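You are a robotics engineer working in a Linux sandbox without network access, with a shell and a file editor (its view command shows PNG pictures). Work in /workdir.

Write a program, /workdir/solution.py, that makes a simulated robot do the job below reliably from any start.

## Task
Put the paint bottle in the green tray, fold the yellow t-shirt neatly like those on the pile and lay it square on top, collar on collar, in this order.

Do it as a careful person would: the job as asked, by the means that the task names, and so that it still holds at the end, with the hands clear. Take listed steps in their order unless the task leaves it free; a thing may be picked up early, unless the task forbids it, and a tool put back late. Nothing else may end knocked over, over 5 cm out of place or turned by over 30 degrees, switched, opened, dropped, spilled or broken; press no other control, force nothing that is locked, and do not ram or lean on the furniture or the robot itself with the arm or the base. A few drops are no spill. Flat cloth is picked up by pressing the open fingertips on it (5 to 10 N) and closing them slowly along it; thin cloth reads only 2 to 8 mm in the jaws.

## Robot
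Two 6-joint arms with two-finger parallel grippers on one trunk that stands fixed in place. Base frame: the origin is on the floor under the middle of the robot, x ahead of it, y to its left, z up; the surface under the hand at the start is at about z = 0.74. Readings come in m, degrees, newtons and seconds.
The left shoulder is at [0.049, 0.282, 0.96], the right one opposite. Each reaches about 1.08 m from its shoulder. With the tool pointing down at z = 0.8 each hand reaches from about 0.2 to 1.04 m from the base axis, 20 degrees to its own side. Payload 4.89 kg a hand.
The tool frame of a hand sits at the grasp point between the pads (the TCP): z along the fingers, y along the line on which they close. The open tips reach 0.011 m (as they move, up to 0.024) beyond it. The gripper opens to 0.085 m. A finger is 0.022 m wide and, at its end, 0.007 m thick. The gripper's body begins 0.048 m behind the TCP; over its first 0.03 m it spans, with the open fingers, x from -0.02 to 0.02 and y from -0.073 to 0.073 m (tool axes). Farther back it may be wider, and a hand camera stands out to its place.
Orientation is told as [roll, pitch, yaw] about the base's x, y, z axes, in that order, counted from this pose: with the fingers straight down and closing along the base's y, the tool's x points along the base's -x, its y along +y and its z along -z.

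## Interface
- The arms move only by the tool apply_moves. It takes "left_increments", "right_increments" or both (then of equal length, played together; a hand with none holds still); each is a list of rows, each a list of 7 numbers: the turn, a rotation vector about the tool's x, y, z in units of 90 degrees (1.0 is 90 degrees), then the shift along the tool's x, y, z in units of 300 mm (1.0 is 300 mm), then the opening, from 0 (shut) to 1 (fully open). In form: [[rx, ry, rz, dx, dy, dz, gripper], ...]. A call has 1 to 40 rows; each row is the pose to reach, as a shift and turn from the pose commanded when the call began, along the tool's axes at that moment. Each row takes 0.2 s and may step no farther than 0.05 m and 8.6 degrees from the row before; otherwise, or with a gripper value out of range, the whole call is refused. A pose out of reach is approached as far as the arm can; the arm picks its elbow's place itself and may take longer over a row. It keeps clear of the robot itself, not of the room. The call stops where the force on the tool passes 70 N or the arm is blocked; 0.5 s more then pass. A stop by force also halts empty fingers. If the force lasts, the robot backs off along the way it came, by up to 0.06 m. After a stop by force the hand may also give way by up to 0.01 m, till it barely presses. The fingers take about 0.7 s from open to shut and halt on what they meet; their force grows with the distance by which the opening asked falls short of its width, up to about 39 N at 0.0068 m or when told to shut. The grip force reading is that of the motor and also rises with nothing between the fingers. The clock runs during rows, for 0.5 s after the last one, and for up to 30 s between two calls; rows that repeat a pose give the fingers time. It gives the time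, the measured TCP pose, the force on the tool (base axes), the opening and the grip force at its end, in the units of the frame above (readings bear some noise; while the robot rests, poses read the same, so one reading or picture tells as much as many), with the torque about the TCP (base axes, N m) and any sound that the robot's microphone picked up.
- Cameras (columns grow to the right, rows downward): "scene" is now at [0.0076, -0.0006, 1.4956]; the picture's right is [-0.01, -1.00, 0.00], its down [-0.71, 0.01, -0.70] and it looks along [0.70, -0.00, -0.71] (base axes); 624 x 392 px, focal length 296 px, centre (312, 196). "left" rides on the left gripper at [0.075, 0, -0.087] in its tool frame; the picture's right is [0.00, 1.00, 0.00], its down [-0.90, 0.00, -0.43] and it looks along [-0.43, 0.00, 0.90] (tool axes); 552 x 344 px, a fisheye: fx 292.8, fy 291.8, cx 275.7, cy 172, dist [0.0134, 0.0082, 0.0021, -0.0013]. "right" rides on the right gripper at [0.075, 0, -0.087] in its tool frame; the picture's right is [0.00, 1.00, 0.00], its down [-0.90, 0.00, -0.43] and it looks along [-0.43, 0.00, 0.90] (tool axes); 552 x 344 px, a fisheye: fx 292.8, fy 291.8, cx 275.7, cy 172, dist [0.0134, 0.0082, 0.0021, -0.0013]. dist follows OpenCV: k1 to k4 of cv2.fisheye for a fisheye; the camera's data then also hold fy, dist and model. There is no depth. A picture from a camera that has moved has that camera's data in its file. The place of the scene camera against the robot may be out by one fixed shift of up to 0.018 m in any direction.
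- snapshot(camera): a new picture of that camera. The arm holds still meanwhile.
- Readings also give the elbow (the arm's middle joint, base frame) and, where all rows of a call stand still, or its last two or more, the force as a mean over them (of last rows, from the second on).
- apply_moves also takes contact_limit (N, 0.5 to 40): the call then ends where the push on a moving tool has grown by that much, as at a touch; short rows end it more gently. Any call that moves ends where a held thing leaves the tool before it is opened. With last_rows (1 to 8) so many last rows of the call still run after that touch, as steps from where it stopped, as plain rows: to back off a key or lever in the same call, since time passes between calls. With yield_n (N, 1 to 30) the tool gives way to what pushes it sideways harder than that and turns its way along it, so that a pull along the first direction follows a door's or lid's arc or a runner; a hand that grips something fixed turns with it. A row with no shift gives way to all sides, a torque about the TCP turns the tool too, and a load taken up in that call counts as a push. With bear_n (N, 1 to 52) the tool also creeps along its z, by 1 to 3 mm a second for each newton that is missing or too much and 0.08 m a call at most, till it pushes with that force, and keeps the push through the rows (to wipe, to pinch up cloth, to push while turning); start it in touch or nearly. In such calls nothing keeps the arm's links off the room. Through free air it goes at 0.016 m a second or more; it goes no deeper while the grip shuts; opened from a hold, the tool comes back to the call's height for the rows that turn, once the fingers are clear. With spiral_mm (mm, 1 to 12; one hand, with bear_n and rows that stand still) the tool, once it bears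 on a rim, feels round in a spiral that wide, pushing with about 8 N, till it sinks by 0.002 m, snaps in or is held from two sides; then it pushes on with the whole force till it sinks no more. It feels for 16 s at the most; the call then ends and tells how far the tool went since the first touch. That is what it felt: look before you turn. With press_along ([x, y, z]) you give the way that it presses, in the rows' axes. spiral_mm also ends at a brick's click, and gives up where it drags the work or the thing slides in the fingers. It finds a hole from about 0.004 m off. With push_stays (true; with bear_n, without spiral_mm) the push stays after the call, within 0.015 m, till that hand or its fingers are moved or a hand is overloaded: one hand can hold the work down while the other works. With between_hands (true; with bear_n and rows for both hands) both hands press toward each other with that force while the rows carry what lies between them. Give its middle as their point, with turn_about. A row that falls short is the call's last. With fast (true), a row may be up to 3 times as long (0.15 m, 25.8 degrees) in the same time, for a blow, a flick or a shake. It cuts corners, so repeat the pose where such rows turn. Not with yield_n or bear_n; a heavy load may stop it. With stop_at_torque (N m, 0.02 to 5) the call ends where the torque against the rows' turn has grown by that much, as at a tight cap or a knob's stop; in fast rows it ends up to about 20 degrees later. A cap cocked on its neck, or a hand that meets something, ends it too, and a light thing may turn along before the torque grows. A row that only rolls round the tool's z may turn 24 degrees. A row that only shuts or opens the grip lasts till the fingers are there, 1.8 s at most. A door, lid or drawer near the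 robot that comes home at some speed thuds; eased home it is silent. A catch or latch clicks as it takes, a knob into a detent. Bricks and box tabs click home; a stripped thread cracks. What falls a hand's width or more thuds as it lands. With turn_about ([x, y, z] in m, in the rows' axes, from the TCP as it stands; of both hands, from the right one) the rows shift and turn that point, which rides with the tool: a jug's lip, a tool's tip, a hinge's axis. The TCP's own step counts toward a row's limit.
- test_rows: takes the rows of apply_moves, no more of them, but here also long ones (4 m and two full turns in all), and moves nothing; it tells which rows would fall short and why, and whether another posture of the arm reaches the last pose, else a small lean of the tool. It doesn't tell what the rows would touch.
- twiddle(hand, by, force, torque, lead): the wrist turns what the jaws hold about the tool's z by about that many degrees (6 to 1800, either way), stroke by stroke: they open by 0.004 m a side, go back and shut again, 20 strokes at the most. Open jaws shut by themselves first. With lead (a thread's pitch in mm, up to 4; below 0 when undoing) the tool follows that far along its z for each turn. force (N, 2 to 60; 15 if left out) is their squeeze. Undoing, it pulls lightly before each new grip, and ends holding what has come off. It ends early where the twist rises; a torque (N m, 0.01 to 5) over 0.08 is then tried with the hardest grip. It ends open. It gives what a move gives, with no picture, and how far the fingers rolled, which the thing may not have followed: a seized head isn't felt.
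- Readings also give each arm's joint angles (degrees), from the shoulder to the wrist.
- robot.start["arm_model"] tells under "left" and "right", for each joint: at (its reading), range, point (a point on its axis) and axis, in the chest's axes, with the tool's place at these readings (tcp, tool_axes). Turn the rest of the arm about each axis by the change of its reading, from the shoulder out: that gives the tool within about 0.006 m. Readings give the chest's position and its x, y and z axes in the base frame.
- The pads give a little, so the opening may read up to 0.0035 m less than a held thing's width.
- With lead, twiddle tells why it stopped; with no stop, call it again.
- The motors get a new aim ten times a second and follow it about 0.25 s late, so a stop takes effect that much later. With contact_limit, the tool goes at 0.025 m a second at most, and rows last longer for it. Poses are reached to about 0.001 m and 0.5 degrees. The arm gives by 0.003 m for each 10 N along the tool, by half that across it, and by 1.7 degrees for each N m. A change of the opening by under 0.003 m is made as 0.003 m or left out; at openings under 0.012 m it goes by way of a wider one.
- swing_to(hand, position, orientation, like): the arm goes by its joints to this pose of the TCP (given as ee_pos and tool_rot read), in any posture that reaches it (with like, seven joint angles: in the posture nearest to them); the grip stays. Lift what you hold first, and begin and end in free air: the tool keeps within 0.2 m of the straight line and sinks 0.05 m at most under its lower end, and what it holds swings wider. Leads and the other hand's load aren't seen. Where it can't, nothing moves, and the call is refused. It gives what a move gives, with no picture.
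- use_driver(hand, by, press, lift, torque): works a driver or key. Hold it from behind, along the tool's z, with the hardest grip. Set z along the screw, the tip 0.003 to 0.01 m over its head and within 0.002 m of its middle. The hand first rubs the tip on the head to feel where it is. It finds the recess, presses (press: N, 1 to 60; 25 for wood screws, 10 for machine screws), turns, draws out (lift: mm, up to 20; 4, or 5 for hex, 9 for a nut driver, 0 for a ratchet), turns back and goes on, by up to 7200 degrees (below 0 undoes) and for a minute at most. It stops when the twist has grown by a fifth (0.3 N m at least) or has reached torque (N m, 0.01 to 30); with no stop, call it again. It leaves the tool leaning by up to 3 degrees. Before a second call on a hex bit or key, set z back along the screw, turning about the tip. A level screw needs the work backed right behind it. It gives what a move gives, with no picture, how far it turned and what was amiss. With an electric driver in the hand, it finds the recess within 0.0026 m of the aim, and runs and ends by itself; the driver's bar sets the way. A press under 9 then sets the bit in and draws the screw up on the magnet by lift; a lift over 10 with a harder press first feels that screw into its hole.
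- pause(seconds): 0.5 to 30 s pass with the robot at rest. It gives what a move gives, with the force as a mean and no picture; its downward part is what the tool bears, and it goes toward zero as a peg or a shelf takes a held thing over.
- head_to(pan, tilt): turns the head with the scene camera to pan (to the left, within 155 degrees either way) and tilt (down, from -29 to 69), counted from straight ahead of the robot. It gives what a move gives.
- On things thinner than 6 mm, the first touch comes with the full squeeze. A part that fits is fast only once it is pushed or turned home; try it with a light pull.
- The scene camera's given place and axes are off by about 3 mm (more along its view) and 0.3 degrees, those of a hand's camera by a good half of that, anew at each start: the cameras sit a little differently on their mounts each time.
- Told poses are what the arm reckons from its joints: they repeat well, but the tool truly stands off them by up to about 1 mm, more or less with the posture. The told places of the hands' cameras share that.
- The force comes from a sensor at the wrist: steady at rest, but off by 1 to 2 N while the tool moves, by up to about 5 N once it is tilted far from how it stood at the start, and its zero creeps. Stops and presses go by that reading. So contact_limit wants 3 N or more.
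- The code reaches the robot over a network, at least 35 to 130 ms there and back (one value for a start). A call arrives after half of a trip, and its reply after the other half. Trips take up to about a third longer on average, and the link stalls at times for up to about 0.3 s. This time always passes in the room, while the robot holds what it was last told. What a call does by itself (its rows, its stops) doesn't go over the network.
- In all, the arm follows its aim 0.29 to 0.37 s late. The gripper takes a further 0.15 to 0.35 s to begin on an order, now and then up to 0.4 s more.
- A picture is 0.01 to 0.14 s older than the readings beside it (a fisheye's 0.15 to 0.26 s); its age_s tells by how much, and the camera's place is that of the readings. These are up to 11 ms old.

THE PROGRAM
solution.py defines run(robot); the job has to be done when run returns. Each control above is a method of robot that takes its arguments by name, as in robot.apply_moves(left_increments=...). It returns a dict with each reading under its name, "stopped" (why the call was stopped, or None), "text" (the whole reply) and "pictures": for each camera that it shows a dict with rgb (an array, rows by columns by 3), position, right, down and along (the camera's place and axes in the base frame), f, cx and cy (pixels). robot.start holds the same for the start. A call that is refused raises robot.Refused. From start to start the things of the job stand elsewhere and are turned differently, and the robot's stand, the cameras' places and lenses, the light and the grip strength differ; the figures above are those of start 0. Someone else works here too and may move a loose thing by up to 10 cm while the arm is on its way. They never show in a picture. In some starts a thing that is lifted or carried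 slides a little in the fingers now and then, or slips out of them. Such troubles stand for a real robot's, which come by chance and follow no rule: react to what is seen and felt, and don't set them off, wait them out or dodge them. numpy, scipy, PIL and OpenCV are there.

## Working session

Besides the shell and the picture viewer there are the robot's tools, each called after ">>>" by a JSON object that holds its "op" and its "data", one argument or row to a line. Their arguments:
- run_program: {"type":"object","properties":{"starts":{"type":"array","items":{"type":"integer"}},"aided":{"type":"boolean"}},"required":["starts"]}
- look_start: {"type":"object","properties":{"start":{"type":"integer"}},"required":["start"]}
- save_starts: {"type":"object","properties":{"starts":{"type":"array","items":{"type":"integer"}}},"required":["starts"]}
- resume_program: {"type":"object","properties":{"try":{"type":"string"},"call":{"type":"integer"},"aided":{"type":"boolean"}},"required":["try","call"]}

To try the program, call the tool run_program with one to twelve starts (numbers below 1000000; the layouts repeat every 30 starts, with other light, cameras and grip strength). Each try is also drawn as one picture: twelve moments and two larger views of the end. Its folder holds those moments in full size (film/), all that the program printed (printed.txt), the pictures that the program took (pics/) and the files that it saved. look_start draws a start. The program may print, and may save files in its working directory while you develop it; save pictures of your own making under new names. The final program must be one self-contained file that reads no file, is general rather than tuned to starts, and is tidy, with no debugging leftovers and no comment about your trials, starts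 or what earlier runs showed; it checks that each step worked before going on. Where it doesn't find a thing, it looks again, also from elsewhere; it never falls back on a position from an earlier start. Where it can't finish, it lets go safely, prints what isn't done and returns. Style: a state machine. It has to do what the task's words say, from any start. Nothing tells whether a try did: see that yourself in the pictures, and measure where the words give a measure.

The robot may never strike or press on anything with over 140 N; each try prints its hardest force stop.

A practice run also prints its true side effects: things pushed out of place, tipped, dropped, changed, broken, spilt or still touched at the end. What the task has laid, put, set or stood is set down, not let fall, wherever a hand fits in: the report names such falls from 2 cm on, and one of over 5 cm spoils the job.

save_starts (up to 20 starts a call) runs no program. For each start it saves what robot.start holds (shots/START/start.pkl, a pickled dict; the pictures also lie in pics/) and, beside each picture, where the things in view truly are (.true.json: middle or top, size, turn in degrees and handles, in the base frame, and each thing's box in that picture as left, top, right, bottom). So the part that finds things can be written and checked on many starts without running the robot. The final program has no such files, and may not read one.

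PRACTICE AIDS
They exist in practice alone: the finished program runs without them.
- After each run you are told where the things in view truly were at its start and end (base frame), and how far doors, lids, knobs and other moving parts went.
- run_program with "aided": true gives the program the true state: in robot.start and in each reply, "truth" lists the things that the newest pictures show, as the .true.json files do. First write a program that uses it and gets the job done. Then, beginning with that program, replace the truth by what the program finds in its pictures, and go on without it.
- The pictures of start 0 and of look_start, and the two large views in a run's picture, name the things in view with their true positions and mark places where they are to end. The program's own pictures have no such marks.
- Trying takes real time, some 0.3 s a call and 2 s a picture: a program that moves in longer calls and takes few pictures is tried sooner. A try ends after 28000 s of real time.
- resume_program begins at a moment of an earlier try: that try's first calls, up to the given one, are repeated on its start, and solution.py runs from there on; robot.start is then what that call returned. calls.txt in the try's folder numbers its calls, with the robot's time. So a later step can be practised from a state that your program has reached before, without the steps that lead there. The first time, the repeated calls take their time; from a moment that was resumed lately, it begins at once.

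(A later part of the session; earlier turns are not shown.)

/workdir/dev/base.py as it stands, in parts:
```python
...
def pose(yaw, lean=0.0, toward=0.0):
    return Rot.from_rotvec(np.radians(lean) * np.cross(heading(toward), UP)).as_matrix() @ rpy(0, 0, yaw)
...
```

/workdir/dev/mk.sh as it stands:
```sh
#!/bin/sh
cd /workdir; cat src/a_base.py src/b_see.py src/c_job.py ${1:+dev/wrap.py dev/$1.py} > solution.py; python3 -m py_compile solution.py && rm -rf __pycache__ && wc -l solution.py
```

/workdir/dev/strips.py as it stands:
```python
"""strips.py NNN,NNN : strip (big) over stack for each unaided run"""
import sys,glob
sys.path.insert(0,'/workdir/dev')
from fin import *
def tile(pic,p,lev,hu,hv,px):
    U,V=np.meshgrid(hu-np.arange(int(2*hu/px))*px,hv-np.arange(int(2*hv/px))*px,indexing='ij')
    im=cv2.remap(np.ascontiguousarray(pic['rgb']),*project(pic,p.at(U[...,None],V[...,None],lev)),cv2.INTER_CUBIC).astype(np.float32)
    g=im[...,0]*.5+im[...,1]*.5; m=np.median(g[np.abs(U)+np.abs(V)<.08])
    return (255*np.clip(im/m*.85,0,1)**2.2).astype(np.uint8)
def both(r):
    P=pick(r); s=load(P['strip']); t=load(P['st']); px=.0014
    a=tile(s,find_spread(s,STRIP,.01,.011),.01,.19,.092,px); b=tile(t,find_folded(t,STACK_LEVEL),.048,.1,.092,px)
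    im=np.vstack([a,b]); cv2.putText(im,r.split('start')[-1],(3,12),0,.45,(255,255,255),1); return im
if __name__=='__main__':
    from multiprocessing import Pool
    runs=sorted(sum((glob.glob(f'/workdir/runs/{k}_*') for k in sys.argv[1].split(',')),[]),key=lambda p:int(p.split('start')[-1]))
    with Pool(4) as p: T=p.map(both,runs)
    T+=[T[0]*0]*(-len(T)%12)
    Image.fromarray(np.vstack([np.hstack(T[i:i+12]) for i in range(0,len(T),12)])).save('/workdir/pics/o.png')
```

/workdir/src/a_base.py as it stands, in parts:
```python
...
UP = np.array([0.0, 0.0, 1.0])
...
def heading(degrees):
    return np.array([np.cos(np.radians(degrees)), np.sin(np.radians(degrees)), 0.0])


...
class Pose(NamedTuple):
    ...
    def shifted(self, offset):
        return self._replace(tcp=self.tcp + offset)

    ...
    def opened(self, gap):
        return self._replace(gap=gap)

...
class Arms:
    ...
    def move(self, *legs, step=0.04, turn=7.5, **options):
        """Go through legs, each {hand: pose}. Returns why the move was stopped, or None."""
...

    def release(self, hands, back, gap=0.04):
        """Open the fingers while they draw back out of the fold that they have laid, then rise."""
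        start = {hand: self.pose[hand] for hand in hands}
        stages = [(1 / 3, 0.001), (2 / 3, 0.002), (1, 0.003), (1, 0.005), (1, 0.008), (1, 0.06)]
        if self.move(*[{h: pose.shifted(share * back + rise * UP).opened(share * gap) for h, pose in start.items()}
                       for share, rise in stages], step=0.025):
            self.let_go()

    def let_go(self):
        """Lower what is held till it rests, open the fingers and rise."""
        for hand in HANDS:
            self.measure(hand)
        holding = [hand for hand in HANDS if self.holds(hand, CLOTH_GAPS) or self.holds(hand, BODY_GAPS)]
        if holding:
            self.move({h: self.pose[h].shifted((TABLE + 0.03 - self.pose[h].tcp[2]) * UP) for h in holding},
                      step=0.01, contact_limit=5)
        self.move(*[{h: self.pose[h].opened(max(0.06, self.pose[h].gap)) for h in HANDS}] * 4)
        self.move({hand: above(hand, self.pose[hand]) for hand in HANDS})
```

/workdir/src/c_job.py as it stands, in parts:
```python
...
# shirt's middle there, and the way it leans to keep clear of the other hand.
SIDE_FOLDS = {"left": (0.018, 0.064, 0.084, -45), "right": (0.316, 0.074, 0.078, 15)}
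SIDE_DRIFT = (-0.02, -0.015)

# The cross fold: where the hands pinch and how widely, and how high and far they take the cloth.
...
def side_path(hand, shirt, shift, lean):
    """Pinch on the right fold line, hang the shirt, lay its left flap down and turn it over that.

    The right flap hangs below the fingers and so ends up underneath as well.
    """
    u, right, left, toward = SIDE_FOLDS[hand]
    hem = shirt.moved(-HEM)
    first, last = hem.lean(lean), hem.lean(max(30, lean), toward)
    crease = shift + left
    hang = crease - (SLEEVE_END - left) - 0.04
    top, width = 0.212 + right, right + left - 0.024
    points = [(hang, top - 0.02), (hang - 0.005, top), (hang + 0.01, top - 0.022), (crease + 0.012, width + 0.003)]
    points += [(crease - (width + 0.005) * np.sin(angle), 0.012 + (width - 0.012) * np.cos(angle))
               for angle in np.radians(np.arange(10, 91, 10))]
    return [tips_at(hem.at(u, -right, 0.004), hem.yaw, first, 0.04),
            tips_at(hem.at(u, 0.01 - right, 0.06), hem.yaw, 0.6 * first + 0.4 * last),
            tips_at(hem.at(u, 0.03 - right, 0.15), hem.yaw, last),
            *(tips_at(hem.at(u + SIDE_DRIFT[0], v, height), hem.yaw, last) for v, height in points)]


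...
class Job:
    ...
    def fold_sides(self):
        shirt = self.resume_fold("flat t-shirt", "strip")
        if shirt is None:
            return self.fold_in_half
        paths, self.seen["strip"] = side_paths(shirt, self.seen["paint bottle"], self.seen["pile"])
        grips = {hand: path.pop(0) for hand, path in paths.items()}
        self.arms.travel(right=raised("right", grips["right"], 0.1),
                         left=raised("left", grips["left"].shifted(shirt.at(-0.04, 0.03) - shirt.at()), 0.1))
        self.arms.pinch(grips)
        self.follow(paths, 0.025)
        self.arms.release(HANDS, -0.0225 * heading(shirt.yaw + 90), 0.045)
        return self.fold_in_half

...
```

>>> {"op": "run_program", "data": {
  "starts": [3300,3301,3302,3307,3310,3311,3314,3317,3322,3323,3328,3329],
  "aided": true
}}

```text
start 3300: the program ran to its end; ended at 122 s after 44 calls; force stops 0; side effects: none; picture: runs/045_start3300/film.png
truly, at the start (base frame, m): paint bottle middle [0.759, -0.299, 0.79], turned -88.0 degrees; green tray inside top [0.759, 0.193, 0.744], turned -81.0 degrees; yellow t-shirt middle [0.799, -0.075, 0.742], its own corners (two of the hem, then the upper outer ends) [[0.616, 0.06, 0.742], [0.616, -0.21, 0.745], [0.886, -0.285, 0.743], [0.887, 0.134, 0.743]], the middle of its top edge [0.96, -0.075, 0.742], 100% lying open; green tray middle [0.759, 0.193, 0.75], turned -81.0 degrees; folded yellow t-shirt middle [0.785, -0.473, 0.77], turned -68.0 degrees; folded yellow t-shirt middle [0.78, -0.466, 0.75], turned -71.0 degrees
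truly, at the end (base frame, m): paint bottle middle [0.758, 0.195, 0.794], turned -53.0 degrees; green tray inside top [0.759, 0.193, 0.744], turned -81.0 degrees; yellow t-shirt middle [0.775, -0.086, 0.747], its own corners (two of the hem, then the upper outer ends) [[0.587, -0.06, 0.742], [0.603, -0.134, 0.741], [0.871, -0.032, 0.746], [0.852, -0.148, 0.741]], the middle of its top edge [0.931, -0.073, 0.742], 51% lying open; paint pot strip middle [0.76, 0.65, 0.748], turned -12.0 degrees; green tray middle [0.759, 0.193, 0.75], turned -81.0 degrees
Done.

start 3301: the program ran to its end; ended at 129 s after 47 calls; force stops 0; side effects: none; picture: runs/045_start3301/film.png
truly, at the start (base frame, m): paint bottle middle [0.717, -0.269, 0.79], turned -60.0 degrees; green tray inside top [0.71, 0.182, 0.744], turned -100.0 degrees; yellow t-shirt middle [0.799, -0.075, 0.742], its own corners (two of the hem, then the upper outer ends) [[0.616, 0.06, 0.742], [0.616, -0.21, 0.745], [0.886, -0.285, 0.743], [0.887, 0.134, 0.743]], the middle of its top edge [0.96, -0.075, 0.742], 100% lying open; folded yellow t-shirt middle [0.722, -0.497, 0.77], turned -94.0 degrees; folded yellow t-shirt middle [0.719, -0.498, 0.75], turned -97.0 degrees; green tray middle [0.71, 0.182, 0.75], turned -100.0 degrees
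truly, at the end (base frame, m): paint bottle middle [0.71, 0.182, 0.794], turned -28.0 degrees; green tray inside top [0.71, 0.182, 0.744], turned -100.0 degrees; yellow t-shirt middle [0.778, -0.091, 0.747], its own corners (two of the hem, then the upper outer ends) [[0.597, -0.085, 0.742], [0.609, -0.136, 0.741], [0.876, -0.034, 0.753], [0.854, -0.162, 0.742]], the middle of its top edge [0.936, -0.083, 0.742], 48% lying open; paint pot strip middle [0.76, 0.65, 0.748], turned -12.0 degrees; green tray middle [0.71, 0.182, 0.75], turned -100.0 degrees
Done.

start 3302: the program ran to its end; ended at 123 s after 44 calls; force stops 0; side effects: none; picture: runs/045_start3302/film.png
truly, at the start (base frame, m): paint bottle middle [0.867, -0.292, 0.79], turned -91.0 degrees; green tray inside top [0.799, 0.205, 0.744], turned -95.0 degrees; yellow t-shirt middle [0.849, -0.075, 0.742], its own corners (two of the hem, then the upper outer ends) [[0.666, 0.06, 0.742], [0.667, -0.209, 0.745], [0.936, -0.284, 0.743], [0.936, 0.134, 0.743]], the middle of its top edge [1.01, -0.075, 0.742], 100% lying open; green tray middle [0.799, 0.205, 0.75], turned -95.0 degrees; folded yellow t-shirt middle [0.78, -0.481, 0.77], turned -88.0 degrees; folded yellow t-shirt middle [0.776, -0.478, 0.75], turned -90.0 degrees
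truly, at the end (base frame, m): paint bottle middle [0.798, 0.208, 0.794], turned -58.0 degrees; green tray inside top [0.799, 0.205, 0.744], turned -95.0 degrees; yellow t-shirt middle [0.827, -0.085, 0.748], its own corners (two of the hem, then the upper outer ends) [[0.641, -0.073, 0.742], [0.651, -0.112, 0.741], [0.922, -0.034, 0.746], [0.906, -0.155, 0.741]], the middle of its top edge [0.984, -0.079, 0.742], 50% lying open; paint pot strip middle [0.81, 0.65, 0.748], turned -12.0 degrees
Done.

start 3307: the program ran to its end; ended at 128 s after 46 calls; force stops 0; side effects: none; picture: runs/045_start3307/film.png
truly, at the start (base frame, m): paint bottle middle [0.629, -0.188, 0.79], turned -81.0 degrees; green tray inside top [0.684, 0.273, 0.744], turned -89.0 degrees; yellow t-shirt middle [0.799, 0.025, 0.742], its own corners (two of the hem, then the upper outer ends) [[0.617, 0.16, 0.742], [0.616, -0.11, 0.745], [0.886, -0.185, 0.743], [0.887, 0.234, 0.743]], the middle of its top edge [0.96, 0.025, 0.742], 100% lying open; green tray middle [0.684, 0.273, 0.75], turned -89.0 degrees; folded yellow t-shirt middle [0.725, -0.348, 0.77], turned -84.0 degrees; folded yellow t-shirt middle [0.723, -0.343, 0.75], turned -87.0 degrees
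truly, at the end (base frame, m): paint bottle middle [0.685, 0.275, 0.794], turned -51.0 degrees; green tray inside top [0.684, 0.273, 0.744], turned -89.0 degrees; yellow t-shirt middle [0.777, 0.016, 0.747], its own corners (two of the hem, then the upper outer ends) [[0.592, 0.03, 0.742], [0.602, -0.001, 0.742], [0.873, 0.07, 0.748], [0.857, -0.055, 0.742]], the middle of its top edge [0.935, 0.023, 0.742], 50% lying open; green tray middle [0.684, 0.273, 0.75], turned -89.0 degrees; paint pot strip middle [0.76, 0.75, 0.748], turned -12.0 degrees
Done.

start 3310: the program ran to its end; ended at 126 s after 44 calls; force stops 0; side effects: none; picture: runs/045_start3310/film.png
truly, at the start (base frame, m): paint bottle middle [0.688, -0.32, 0.79], turned -109.0 degrees; green tray inside top [0.739, 0.147, 0.744], turned -95.0 degrees; yellow t-shirt middle [0.849, -0.125, 0.742], its own corners (two of the hem, then the upper outer ends) [[0.666, 0.01, 0.742], [0.667, -0.259, 0.745], [0.936, -0.334, 0.743], [0.936, 0.084, 0.743]], the middle of its top edge [1.01, -0.125, 0.742], 100% lying open; green tray middle [0.739, 0.147, 0.75], turned -95.0 degrees
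truly, at the end (base frame, m): paint bottle middle [0.737, 0.153, 0.794], turned -73.0 degrees; green tray inside top [0.739, 0.147, 0.744], turned -95.0 degrees; yellow t-shirt middle [0.828, -0.134, 0.747], its own corners (two of the hem, then the upper outer ends) [[0.642, -0.119, 0.742], [0.653, -0.156, 0.742], [0.926, -0.081, 0.747], [0.907, -0.202, 0.741]], the middle of its top edge [0.986, -0.129, 0.742], 50% lying open; paint pot strip middle [0.81, 0.6, 0.748], turned -12.0 degrees
Done.

start 3311: the program ran to its end; ended at 130 s after 46 calls; force stops 0; side effects: none; picture: runs/045_start3311/film.png
truly, at the start (base frame, m): paint bottle middle [0.7, -0.205, 0.79], turned -59.0 degrees; green tray inside top [0.706, 0.276, 0.744], turned -70.0 degrees; yellow t-shirt middle [0.799, 0.025, 0.742], its own corners (two of the hem, then the upper outer ends) [[0.616, 0.16, 0.742], [0.617, -0.109, 0.745], [0.886, -0.184, 0.743], [0.886, 0.234, 0.743]], the middle of its top edge [0.96, 0.025, 0.742], 100% lying open; green tray middle [0.706, 0.276, 0.75], turned -70.0 degrees; folded yellow t-shirt middle [0.737, -0.387, 0.77], turned -92.0 degrees; folded yellow t-shirt middle [0.733, -0.386, 0.75], turned -94.0 degrees
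truly, at the end (base frame, m): paint bottle middle [0.71, 0.277, 0.794], turned -27.0 degrees; green tray inside top [0.706, 0.276, 0.744], turned -70.0 degrees; yellow t-shirt middle [0.775, 0.017, 0.748], its own corners (two of the hem, then the upper outer ends) [[0.59, 0.026, 0.742], [0.6, 0.0, 0.742], [0.869, 0.068, 0.746], [0.855, -0.054, 0.742]], the middle of its top edge [0.933, 0.025, 0.742], 49% lying open; green tray middle [0.706, 0.276, 0.75], turned -70.0 degrees; paint pot strip middle [0.76, 0.75, 0.748], turned -12.0 degrees
Done.

start 3314: the program ran to its end; ended at 122 s after 44 calls; force stops 0; side effects: none; picture: runs/045_start3314/film.png
truly, at the start (base frame, m): paint bottle middle [0.738, -0.298, 0.79], turned -83.0 degrees; green tray inside top [0.737, 0.165, 0.744], turned -87.0 degrees; yellow t-shirt middle [0.849, -0.075, 0.742], its own corners (two of the hem, then the upper outer ends) [[0.666, 0.059, 0.742], [0.666, -0.21, 0.745], [0.936, -0.285, 0.743], [0.937, 0.134, 0.743]], the middle of its top edge [1.01, -0.075, 0.742], 100% lying open; green tray middle [0.737, 0.165, 0.75], turned -87.0 degrees
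truly, at the end (base frame, m): paint bottle middle [0.74, 0.167, 0.794], turned -51.0 degrees; green tray inside top [0.737, 0.165, 0.744], turned -87.0 degrees; yellow t-shirt middle [0.828, -0.085, 0.747], its own corners (two of the hem, then the upper outer ends) [[0.642, -0.061, 0.742], [0.654, -0.106, 0.741], [0.925, -0.032, 0.748], [0.905, -0.152, 0.741]], the middle of its top edge [0.985, -0.079, 0.742], 50% lying open; paint pot strip middle [0.81, 0.65, 0.748], turned -12.0 degrees
Done.

start 3317: the program ran to its end; ended at 127 s after 46 calls; force stops 0; side effects: none; picture: runs/045_start3317/film.png
truly, at the start (base frame, m): paint bottle middle [0.807, -0.247, 0.79], turned -58.0 degrees; green tray inside top [0.744, 0.256, 0.744], turned -94.0 degrees; yellow t-shirt middle [0.799, -0.025, 0.742], its own corners (two of the hem, then the upper outer ends) [[0.617, 0.11, 0.742], [0.616, -0.16, 0.745], [0.886, -0.235, 0.743], [0.887, 0.184, 0.743]], the middle of its top edge [0.96, -0.025, 0.742], 100% lying open; green tray middle [0.744, 0.256, 0.75], turned -94.0 degrees; folded yellow t-shirt middle [0.736, -0.447, 0.77], turned -101.0 degrees; folded yellow t-shirt middle [0.733, -0.451, 0.75], turned -103.0 degrees; paint pot strip middle [0.76, 0.7, 0.748], turned -12.0 degrees
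truly, at the end (base frame, m): paint bottle middle [0.744, 0.259, 0.794], turned -25.0 degrees; green tray inside top [0.744, 0.256, 0.744], turned -94.0 degrees; yellow t-shirt middle [0.778, -0.034, 0.747], its own corners (two of the hem, then the upper outer ends) [[0.599, -0.037, 0.742], [0.601, -0.065, 0.742], [0.869, 0.022, 0.749], [0.862, -0.1, 0.742]], the middle of its top edge [0.936, -0.026, 0.742], 49% lying open; paint pot strip middle [0.76, 0.7, 0.748], turned -12.0 degrees; green tray middle [0.744, 0.256, 0.75], turned -94.0 degrees
Done.

start 3322: the program ran to its end; ended at 130 s after 46 calls; force stops 0; side effects: none; picture: runs/045_start3322/film.png
truly, at the start (base frame, m): paint bottle middle [0.701, -0.248, 0.79], turned -67.0 degrees; green tray inside top [0.719, 0.261, 0.744], turned -68.0 degrees; yellow t-shirt middle [0.799, -0.025, 0.742], its own corners (two of the hem, then the upper outer ends) [[0.617, 0.11, 0.742], [0.616, -0.16, 0.745], [0.886, -0.235, 0.743], [0.887, 0.184, 0.743]], the middle of its top edge [0.96, -0.025, 0.742], 100% lying open; green tray middle [0.719, 0.261, 0.75], turned -68.0 degrees; folded yellow t-shirt middle [0.767, -0.439, 0.77], turned -73.0 degrees; folded yellow t-shirt middle [0.763, -0.431, 0.75], turned -76.0 degrees
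truly, at the end (base frame, m): paint bottle middle [0.718, 0.263, 0.794], turned -31.0 degrees; green tray inside top [0.719, 0.261, 0.744], turned -68.0 degrees; yellow t-shirt middle [0.78, -0.038, 0.748], its own corners (two of the hem, then the upper outer ends) [[0.599, -0.027, 0.742], [0.605, -0.073, 0.741], [0.88, 0.015, 0.752], [0.86, -0.102, 0.742]], the middle of its top edge [0.937, -0.032, 0.742], 50% lying open; paint pot strip middle [0.76, 0.7, 0.748], turned -12.0 degrees; green tray middle [0.719, 0.261, 0.75], turned -68.0 degrees
Done.

start 3323: the program ran to its end; ended at 125 s after 43 calls; force stops 0; side effects: none; picture: runs/045_start3323/film.png
truly, at the start (base frame, m): paint bottle middle [0.678, -0.244, 0.79], turned -80.0 degrees; green tray inside top [0.749, 0.186, 0.744], turned -59.0 degrees; yellow t-shirt middle [0.849, -0.075, 0.742], its own corners (two of the hem, then the upper outer ends) [[0.666, 0.059, 0.742], [0.666, -0.21, 0.745], [0.936, -0.285, 0.743], [0.937, 0.134, 0.743]], the middle of its top edge [1.01, -0.075, 0.742], 100% lying open; green tray middle [0.749, 0.186, 0.75], turned -59.0 degrees; folded yellow t-shirt middle [0.862, -0.437, 0.77], turned -105.0 degrees; folded yellow t-shirt middle [0.859, -0.441, 0.75], turned -108.0 degrees
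truly, at the end (base frame, m): paint bottle middle [0.749, 0.191, 0.794], turned -50.0 degrees; green tray inside top [0.749, 0.186, 0.744], turned -59.0 degrees; yellow t-shirt middle [0.825, -0.087, 0.747], its own corners (two of the hem, then the upper outer ends) [[0.639, -0.063, 0.742], [0.65, -0.11, 0.741], [0.922, -0.033, 0.747], [0.901, -0.156, 0.742]], the middle of its top edge [0.981, -0.081, 0.742], 50% lying open; paint pot strip middle [0.81, 0.65, 0.748], turned -12.0 degrees; green tray middle [0.749, 0.186, 0.75], turned -59.0 degrees
Done.

start 3328: the program ran to its end; ended at 124 s after 44 calls; force stops 0; side effects: none; picture: runs/045_start3328/film.png
truly, at the start (base frame, m): paint bottle middle [0.641, -0.298, 0.79], turned -82.0 degrees; green tray inside top [0.734, 0.217, 0.744], turned -92.0 degrees; yellow t-shirt middle [0.799, -0.075, 0.742], its own corners (two of the hem, then the upper outer ends) [[0.616, 0.06, 0.742], [0.616, -0.21, 0.745], [0.886, -0.285, 0.743], [0.887, 0.134, 0.743]], the middle of its top edge [0.96, -0.075, 0.742], 100% lying open; green tray middle [0.734, 0.217, 0.75], turned -92.0 degrees; folded yellow t-shirt middle [0.819, -0.44, 0.77], turned -66.0 degrees; folded yellow t-shirt middle [0.814, -0.433, 0.75], turned -68.0 degrees
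truly, at the end (base frame, m): paint bottle middle [0.735, 0.219, 0.794], turned -46.0 degrees; green tray inside top [0.734, 0.217, 0.744], turned -92.0 degrees; yellow t-shirt middle [0.777, -0.087, 0.747], its own corners (two of the hem, then the upper outer ends) [[0.592, -0.071, 0.742], [0.604, -0.125, 0.742], [0.873, -0.033, 0.746], [0.86, -0.146, 0.741]], the middle of its top edge [0.933, -0.077, 0.742], 51% lying open; paint pot strip middle [0.76, 0.65, 0.748], turned -12.0 degrees; green tray middle [0.734, 0.217, 0.75], turned -92.0 degrees
Done.

start 3329: the program ran to its end; ended at 124 s after 43 calls; force stops 0; side effects: none; picture: runs/045_start3329/film.png
truly, at the start (base frame, m): paint bottle middle [0.76, -0.303, 0.79], turned -108.0 degrees; green tray inside top [0.76, 0.129, 0.744], turned -87.0 degrees; yellow t-shirt middle [0.848, -0.125, 0.742], its own corners (two of the hem, then the upper outer ends) [[0.666, 0.009, 0.742], [0.666, -0.26, 0.745], [0.936, -0.335, 0.743], [0.936, 0.084, 0.743]], the middle of its top edge [1.009, -0.125, 0.742], 100% lying open; green tray middle [0.76, 0.129, 0.75], turned -87.0 degrees
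truly, at the end (base frame, m): paint bottle middle [0.761, 0.131, 0.794], turned -77.0 degrees; green tray inside top [0.76, 0.129, 0.744], turned -87.0 degrees; yellow t-shirt middle [0.827, -0.137, 0.747], its own corners (two of the hem, then the upper outer ends) [[0.642, -0.119, 0.742], [0.653, -0.154, 0.742], [0.923, -0.085, 0.746], [0.906, -0.208, 0.742]], the middle of its top edge [0.984, -0.131, 0.742], 50% lying open; paint pot strip middle [0.81, 0.6, 0.748], turned -12.0 degrees
Done.
```

```bash
cd /workdir; sh dev/mk.sh; python3 dev/strips2.py 045
```

```text
971 solution.py
3300 k 0.12 g3.5/3.5 g3.5/3.2 W(157,142,145) hL(33,2) hR(-42,1) sR(48,6) sL(-67,1) nk(4,2) top22
3301 k 0.24 g3.2/4.8 g2.9/4.4 W(143,138,139) hL(9,2) hR(-42,1) sR(58,13) sL(-70,2) nk(8,2) top23
3302 k 0.12 g3.2/3.2 g3.2/3.2 W(148,142,142) hL(15,2) hR(-24,1) sR(49,6) sL(-72,1) nk(3,2) top23
3307 k 0.24 g6.4/3.6 g3.2/3.6 W(147,140,140) hL(17,2) hR(-14,2) sR(54,8) sL(-71,2) nk(6,2) top20
3310 k 0.12 g6.1/3.7 g3.1/3.7 W(147,141,142) hL(12,2) hR(-25,2) sR(49,7) sL(-72,1) nk(1,2) top21
3311 k 0.24 g4.8/4.8 g4.4/4.4 W(142,138,138) hL(12,2) hR(-15,2) sR(50,6) sL(-72,2) nk(6,2) top21
3314 k 0.12 g3.5/3.5 g3.5/3.5 W(147,138,138) hL(23,2) hR(-22,1) sR(51,8) sL(-69,1) nk(4,2) top20
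3317 k 0.24 g3.2/3.6 g3.2/3.6 W(143,140,142) hL(4,2) hR(-24,2) sR(52,9) sL(-70,2) nk(1,2) top21
3322 k 0.12 g3.2/3.6 g3.2/3.6 W(150,140,142) hL(10,2) hR(-36,1) sR(50,12) sL(-67,2) nk(2,2) top22
3323 k 0.24 g5.9/5.3 g3.1/3.7 W(150,139,140) hL(23,2) hR(-24,1) sR(53,7) sL(-70,2) nk(5,2) top22
3328 k 0.12 g3.2/3.6 g3.2/3.6 W(151,141,142) hL(27,2) hR(-27,2) sR(52,6) sL(-60,1) nk(5,2) top21
3329 k 0.24 g5.2/3.6 g4.4/3.6 W(146,138,140) hL(18,2) hR(-17,2) sR(52,6) sL(-71,2) nk(6,2) top22
```

View /workdir/pics/o.png

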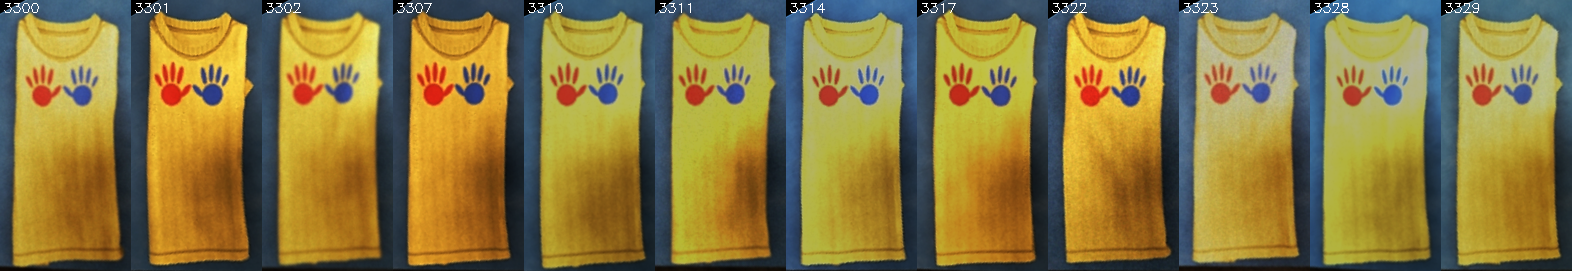

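```bash
cd /workdir; cp -r src src_043; python3 - <<'E'
p='src/c_job.py'; s=open(p).read()
def sub(s,a,b):
    assert s.count(a)==1,a; return s.replace(a,b)
s=sub(s,'''"right": (0.316, 0.074, 0.078, 15)}
SIDE_DRIFT = (-0.02, -0.015)
''','''"right": (0.316, 0.074, 0.081, 15)}
SIDE_DRIFT = (-0.02, -0.01)

# The shirt is turned over on an arc that is flattened by this share, so that its flap lies down smooth.
SIDE_SAG = 0.15
''')
s=sub(s,'''    points += [(crease - (width + 0.005) * np.sin(angle), 0.012 + (width - 0.012) * np.cos(angle))
               for angle in np.radians(np.arange(10, 91, 10))]
''','''    for angle in np.radians(np.arange(10, 91, 10)):
        across, up = (1 - SIDE_SAG * np.sin(2 * angle)) * np.array([np.sin(angle), np.cos(angle)])
        points.append((crease - (width + 0.005) * across, 0.012 + (width - 0.012) * up))
''')
s=sub(s,'''heading(shirt.yaw + 90), 0.045)''','''heading(shirt.yaw + 90), 0.045, sweep=1.3)''')
open(p,'w').write(s)
p='src/a_base.py'; s=open(p).read()
a=s.index('    def release('); b=s.index('    def let_go(')
s=s[:a]+'''    def release(self, hands, back, gap=0.04, sweep=0.0):
        """Open the fingers while they draw back out of the fold that they have laid, then rise.

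        With a sweep they first go on by that many times as far, to tip the pinched ridge over.
        """
        start = {hand: self.pose[hand] for hand in hands}
        stages = [(step / 3, step / 3, 0.001 * step) for step in (1, 2, 3)]
        stages += [(1 + sweep * step / 3, 1, 0.003 + 0.001 * step) for step in (1, 2, 3)]
        stages += [(1 + sweep, 1, rise) for rise in (0.01, 0.06)]
        if self.move(*[{h: pose.shifted(way * back + rise * UP).opened(opening * gap) for h, pose in start.items()}
                       for way, opening, rise in stages], step=0.025):
            self.let_go()

'''+s[b:]
open(p,'w').write(s)
E
sh dev/mk.sh; awk 'length>120' solution.py; cat dev/fake2.py | head -60 | cut -c1-200
```

```text
980 solution.py
import sys,pickle,json,traceback,io,contextlib
sys.path.insert(0,'/workdir/dev')
import numpy as np
from scipy.spatial.transform import Rotation as Rot
import base
from lay import layout
SRC=''.join(open(f'/workdir/src/{f}.py').read() for f in ('a_base','b_see','c_job'))
import os; SRC+='\n'+os.environ.get('V','')
H=base.HANDS
def fk(m,q):
    R=np.eye(3); t=np.zeros(3); ax=[]; pt=[]
    for a,p,d in zip(m['axis'],m['point'],np.radians(q-np.array(m['at']))):
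        a=np.array(a); p=np.array(p); ax.append(R@a); pt.append(R@p+t)
        r=Rot.from_rotvec(a*d).as_matrix(); t=t+R@(p-r@p); R=R@r
    P=R@np.array(m['tcp'])+t
    J=np.array([np.r_[np.cross(a,P-p),a*0.3] for a,p in zip(ax,pt)]).T
    return P+[0,0,0.96],R@np.array(m['tool_axes']).T,J
def ik(m,q,p,R):
    rg=np.array(m['range'])
    for _ in range(12):
        P,Q,J=fk(m,q); e=np.r_[p-P,0.3*Rot.from_matrix(R@Q.T).as_rotvec()]
        if np.linalg.norm(e)<2e-4: break
        q=np.clip(q+np.degrees(J.T@np.linalg.solve(J@J.T+1e-5*np.eye(6),e)),rg[:,0],rg[:,1])
    return q,np.linalg.norm(e)
def where(): return '>'.join(f.name for f in traceback.extract_stack() if f.filename=='sol' and f.name not in('run','go','move'))
class Fake:
    class Refused(Exception): pass
    def __init__(s,n):
        s.start=pickle.load(open(f'/workdir/shots/{n%30}/start.pkl','rb')); s.n=0; s.cur=dict(s.start); s.t=0; s.obst={}; s.msgs=[]
        s.p={h:np.array(s.start[h+'_ee_pos']) for h in H}; s.R={h:base.rpy(*s.start[h+'_tool_rot']) for h in H}
        s.q={h:np.array(s.start[h+'_joint angles']) for h in H}
    def pause(s,seconds): s.t+=seconds; return s.cur
    def snapshot(s,camera): s.t+=1; return dict(s.cur,pictures={camera:{}})
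    def apply_moves(s,**kw):
        s.n+=1; rows={h:kw[h+'_increments'] for h in H if h+'_increments' in kw}; p0=dict(s.p); R0=dict(s.R); bad={}; w=where()
        def note(k,v):
            if k not in bad or v>bad[k]: bad[k]=round(float(v),3)
        s.cur=dict(s.cur,stopped=None)
        for k in range(len(next(iter(rows.values())))):
            for h,r in rows.items():
                p=p0[h]+R0[h]@np.array(r[k][3:6])*0.3; R=R0[h]@Rot.from_rotvec(np.array(r[k][:3])*np.pi/2).as_matrix()
                assert np.linalg.norm(p-s.p[h])<=0.05 and np.degrees(Rot.from_matrix(s.R[h].T@R).magnitude())<=8.6,(s.n,k,h)
                s.p[h],s.R[h]=p,R; s.q[h],e=ik(s.start['arm_model'][h],s.q[h],p,R)
                if e>0.001: note('ik_'+h,e)
                if abs(s.q[h][6])>173: note('j7_'+h,abs(s.q[h][6]))
                g=r[k][6]*0.085; s.cur[h+'_finger_gap']=max(g,0.037 if 'bottle' in w else 0.004)
                caps=base.capsules(h,p,R); f=np.linspace(0,1,10)[:,None]
                for i,(a,b,rad) in enumerate(caps):
                    P=a+f*(b-a)
                    if i and (P[:,2].min()-rad<0.75): note(f'table_{h}{i}',0.74-P[:,2].min()+rad)
                    if 'bottle' in s.obst and ('bottle' not in w or 'locate' in w):
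                        c=s.obst['bottle']; d=np.hypot(np.maximum(0,np.hypot(*(P[:,:2]-c).T)-0.019),np.maximum(0,P[:,2]-0.844)).min()-rad
                        if d<0.02: note(f'bottle_{h}{i}',-d)
                    if i:
                        c,psi=s.obst['pile']; L=(P[:,:2]-c)@np.array([base.heading(psi)[:2],base.heading(psi+90)[:2]]).T
                        d=np.linalg.norm(np.maximum(0,np.c_[abs(L)-[0.089,0.082],P[:,2]-0.78]),axis=1).min()-rad
                        if d<0.008: note(f'pile_{h}{i}',-d)
            c=base.clearance(s.p['left'],s.R['left'],s.p['right'],s.R['right'])
            if c<0.03: note('arms',-c)
            s.t+=0.2
```

```bash
cd /workdir; python3 dev/fake2.py $(seq 0 29) 2>&1 | cut -c1-150; cp solution.py dev/final_046.py
```

```text
0 t=353 calls=97 B r45 | shift 0.005 lean 8 | (0.225, 0.225) | slide() 26 | draw 8 | Done.
1 t=343 calls=97 B r45 | shift 0.005 lean 8 | (0.225, 0.225) | slide() 26 | draw 8 | Done.
2 t=347 calls=97 B r45 | shift 0.005 lean 10 | (0.225, 0.225) | slide() 26 | draw 8 | Done.
3 t=340 calls=95 B r45 | shift -0.004 lean 16 | (0.225, 0.225) | slide() 26 | draw 8 | Done.
4 t=345 calls=97 B r45 | shift 0.005 lean 10 | (0.225, 0.225) | slide() 26 | draw 8 | Done.
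5 t=343 calls=97 B r45 | shift -0.035 lean 24 | (0.195, 0.21) | slide() 32 | slide() 34 | draw 22 | Done.
6 t=333 calls=95 B r45 | shift -0.023 lean 16 | (0.225, 0.225) | slide() 28 | draw 8 | Done.
7 t=338 calls=96 B r45 | shift 0.005 lean 8 | (0.225, 0.225) | slide() 26 | draw 8 | Done.
8 t=346 calls=96 B r45 | shift -0.045 lean 20 | (0.225, 0.225) | slide() 26 | draw 8 | Done.
9 t=333 calls=95 B r45 | shift -0.040 lean 20 | (0.21, 0.225) | slide() 26 | draw 8 | Done.
10 t=339 calls=97 B r45 | shift 0.005 lean 8 | (0.195, 0.225) | slide() 38 | TAPE 0.009 | draw 12 | Done.
11 t=340 calls=96 B r45 | shift 0.005 lean 8 | (0.225, 0.225) | slide() 26 | draw 8 | Done.
12 t=329 calls=96 B r45 | shift -0.008 lean 8 | (0.225, 0.225) | slide() 26 | draw 8 | Done.
13 t=342 calls=95 B r45 | shift -0.008 lean 16 | (0.21, 0.21) | slide() 30 | slide() 34 | draw 16 | Done.
14 t=351 calls=97 B r45 | shift 0.005 lean 10 | (0.225, 0.225) | slide() 26 | draw 8 | Done.
15 t=332 calls=96 B r45 | shift 0.005 lean 8 | (0.225, 0.225) | slide() 26 | draw 8 | Done.
16 t=341 calls=96 B l45 | shift -0.045 lean 20 | (0.2, 0.21) | slide() 28 | draw 10 | Done.
17 t=340 calls=96 B r45 | shift 0.005 lean 8 | (0.225, 0.225) | slide() 26 | draw 8 | Done.
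18 t=337 calls=97 B r45 | shift -0.035 lean 24 | (0.195, 0.225) | slide() 32 | draw 8 | Done.
19 t=334 calls=96 B r45 | shift -0.021 lean 14 | (0.225, 0.225) | slide() 26 | draw 8 | Done.
20 t=340 calls=97 B r45 | shift 0.005 lean 10 | (0.2, 0.225) | slide() 28 | draw 8 | Done.
21 t=356 calls=97 B r45 | shift 0.005 lean 8 | (0.225, 0.225) | slide() 26 | draw 8 | Done.
22 t=348 calls=96 B r45 | shift 0.005 lean 8 | (0.225, 0.225) | slide() 26 | draw 8 | Done.
23 t=336 calls=96 B r45 | shift 0.005 lean 10 | (0.195, 0.225) | slide() 36 | draw 12 | Done.
24 t=347 calls=97 B r45 | shift 0.005 lean 8 | (0.225, 0.225) | slide() 26 | TAPE 0.006 | draw 8 | Done.
25 t=337 calls=96 B r45 | shift 0.005 lean 8 | (0.225, 0.225) | slide() 26 | draw 8 | Done.
26 t=337 calls=95 B r45 | shift -0.010 lean 8 | (0.225, 0.225) | slide() 26 | draw 8 | Done.
27 t=318 calls=96 B r45 | shift -0.012 lean 8 | (0.195, 0.21) | slide() 38 | TAPE -0.003 | draw 16 | Done.
28 t=352 calls=97 B r45 | shift 0.005 lean 8 | (0.225, 0.225) | slide() 26 | draw 8 | Done.
29 t=334 calls=96 B r45 | shift 0.005 lean 8 | (0.2, 0.225) | slide() 26 | draw 8 | Done.
```

```bash
cd /workdir; cmp solution.py dev/final_046.py && cat src/a_base.py src/b_see.py src/c_job.py | cmp - solution.py && echo plain build; ls runs | tail -2
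```

```text
plain build
045_start3328
045_start3329
```

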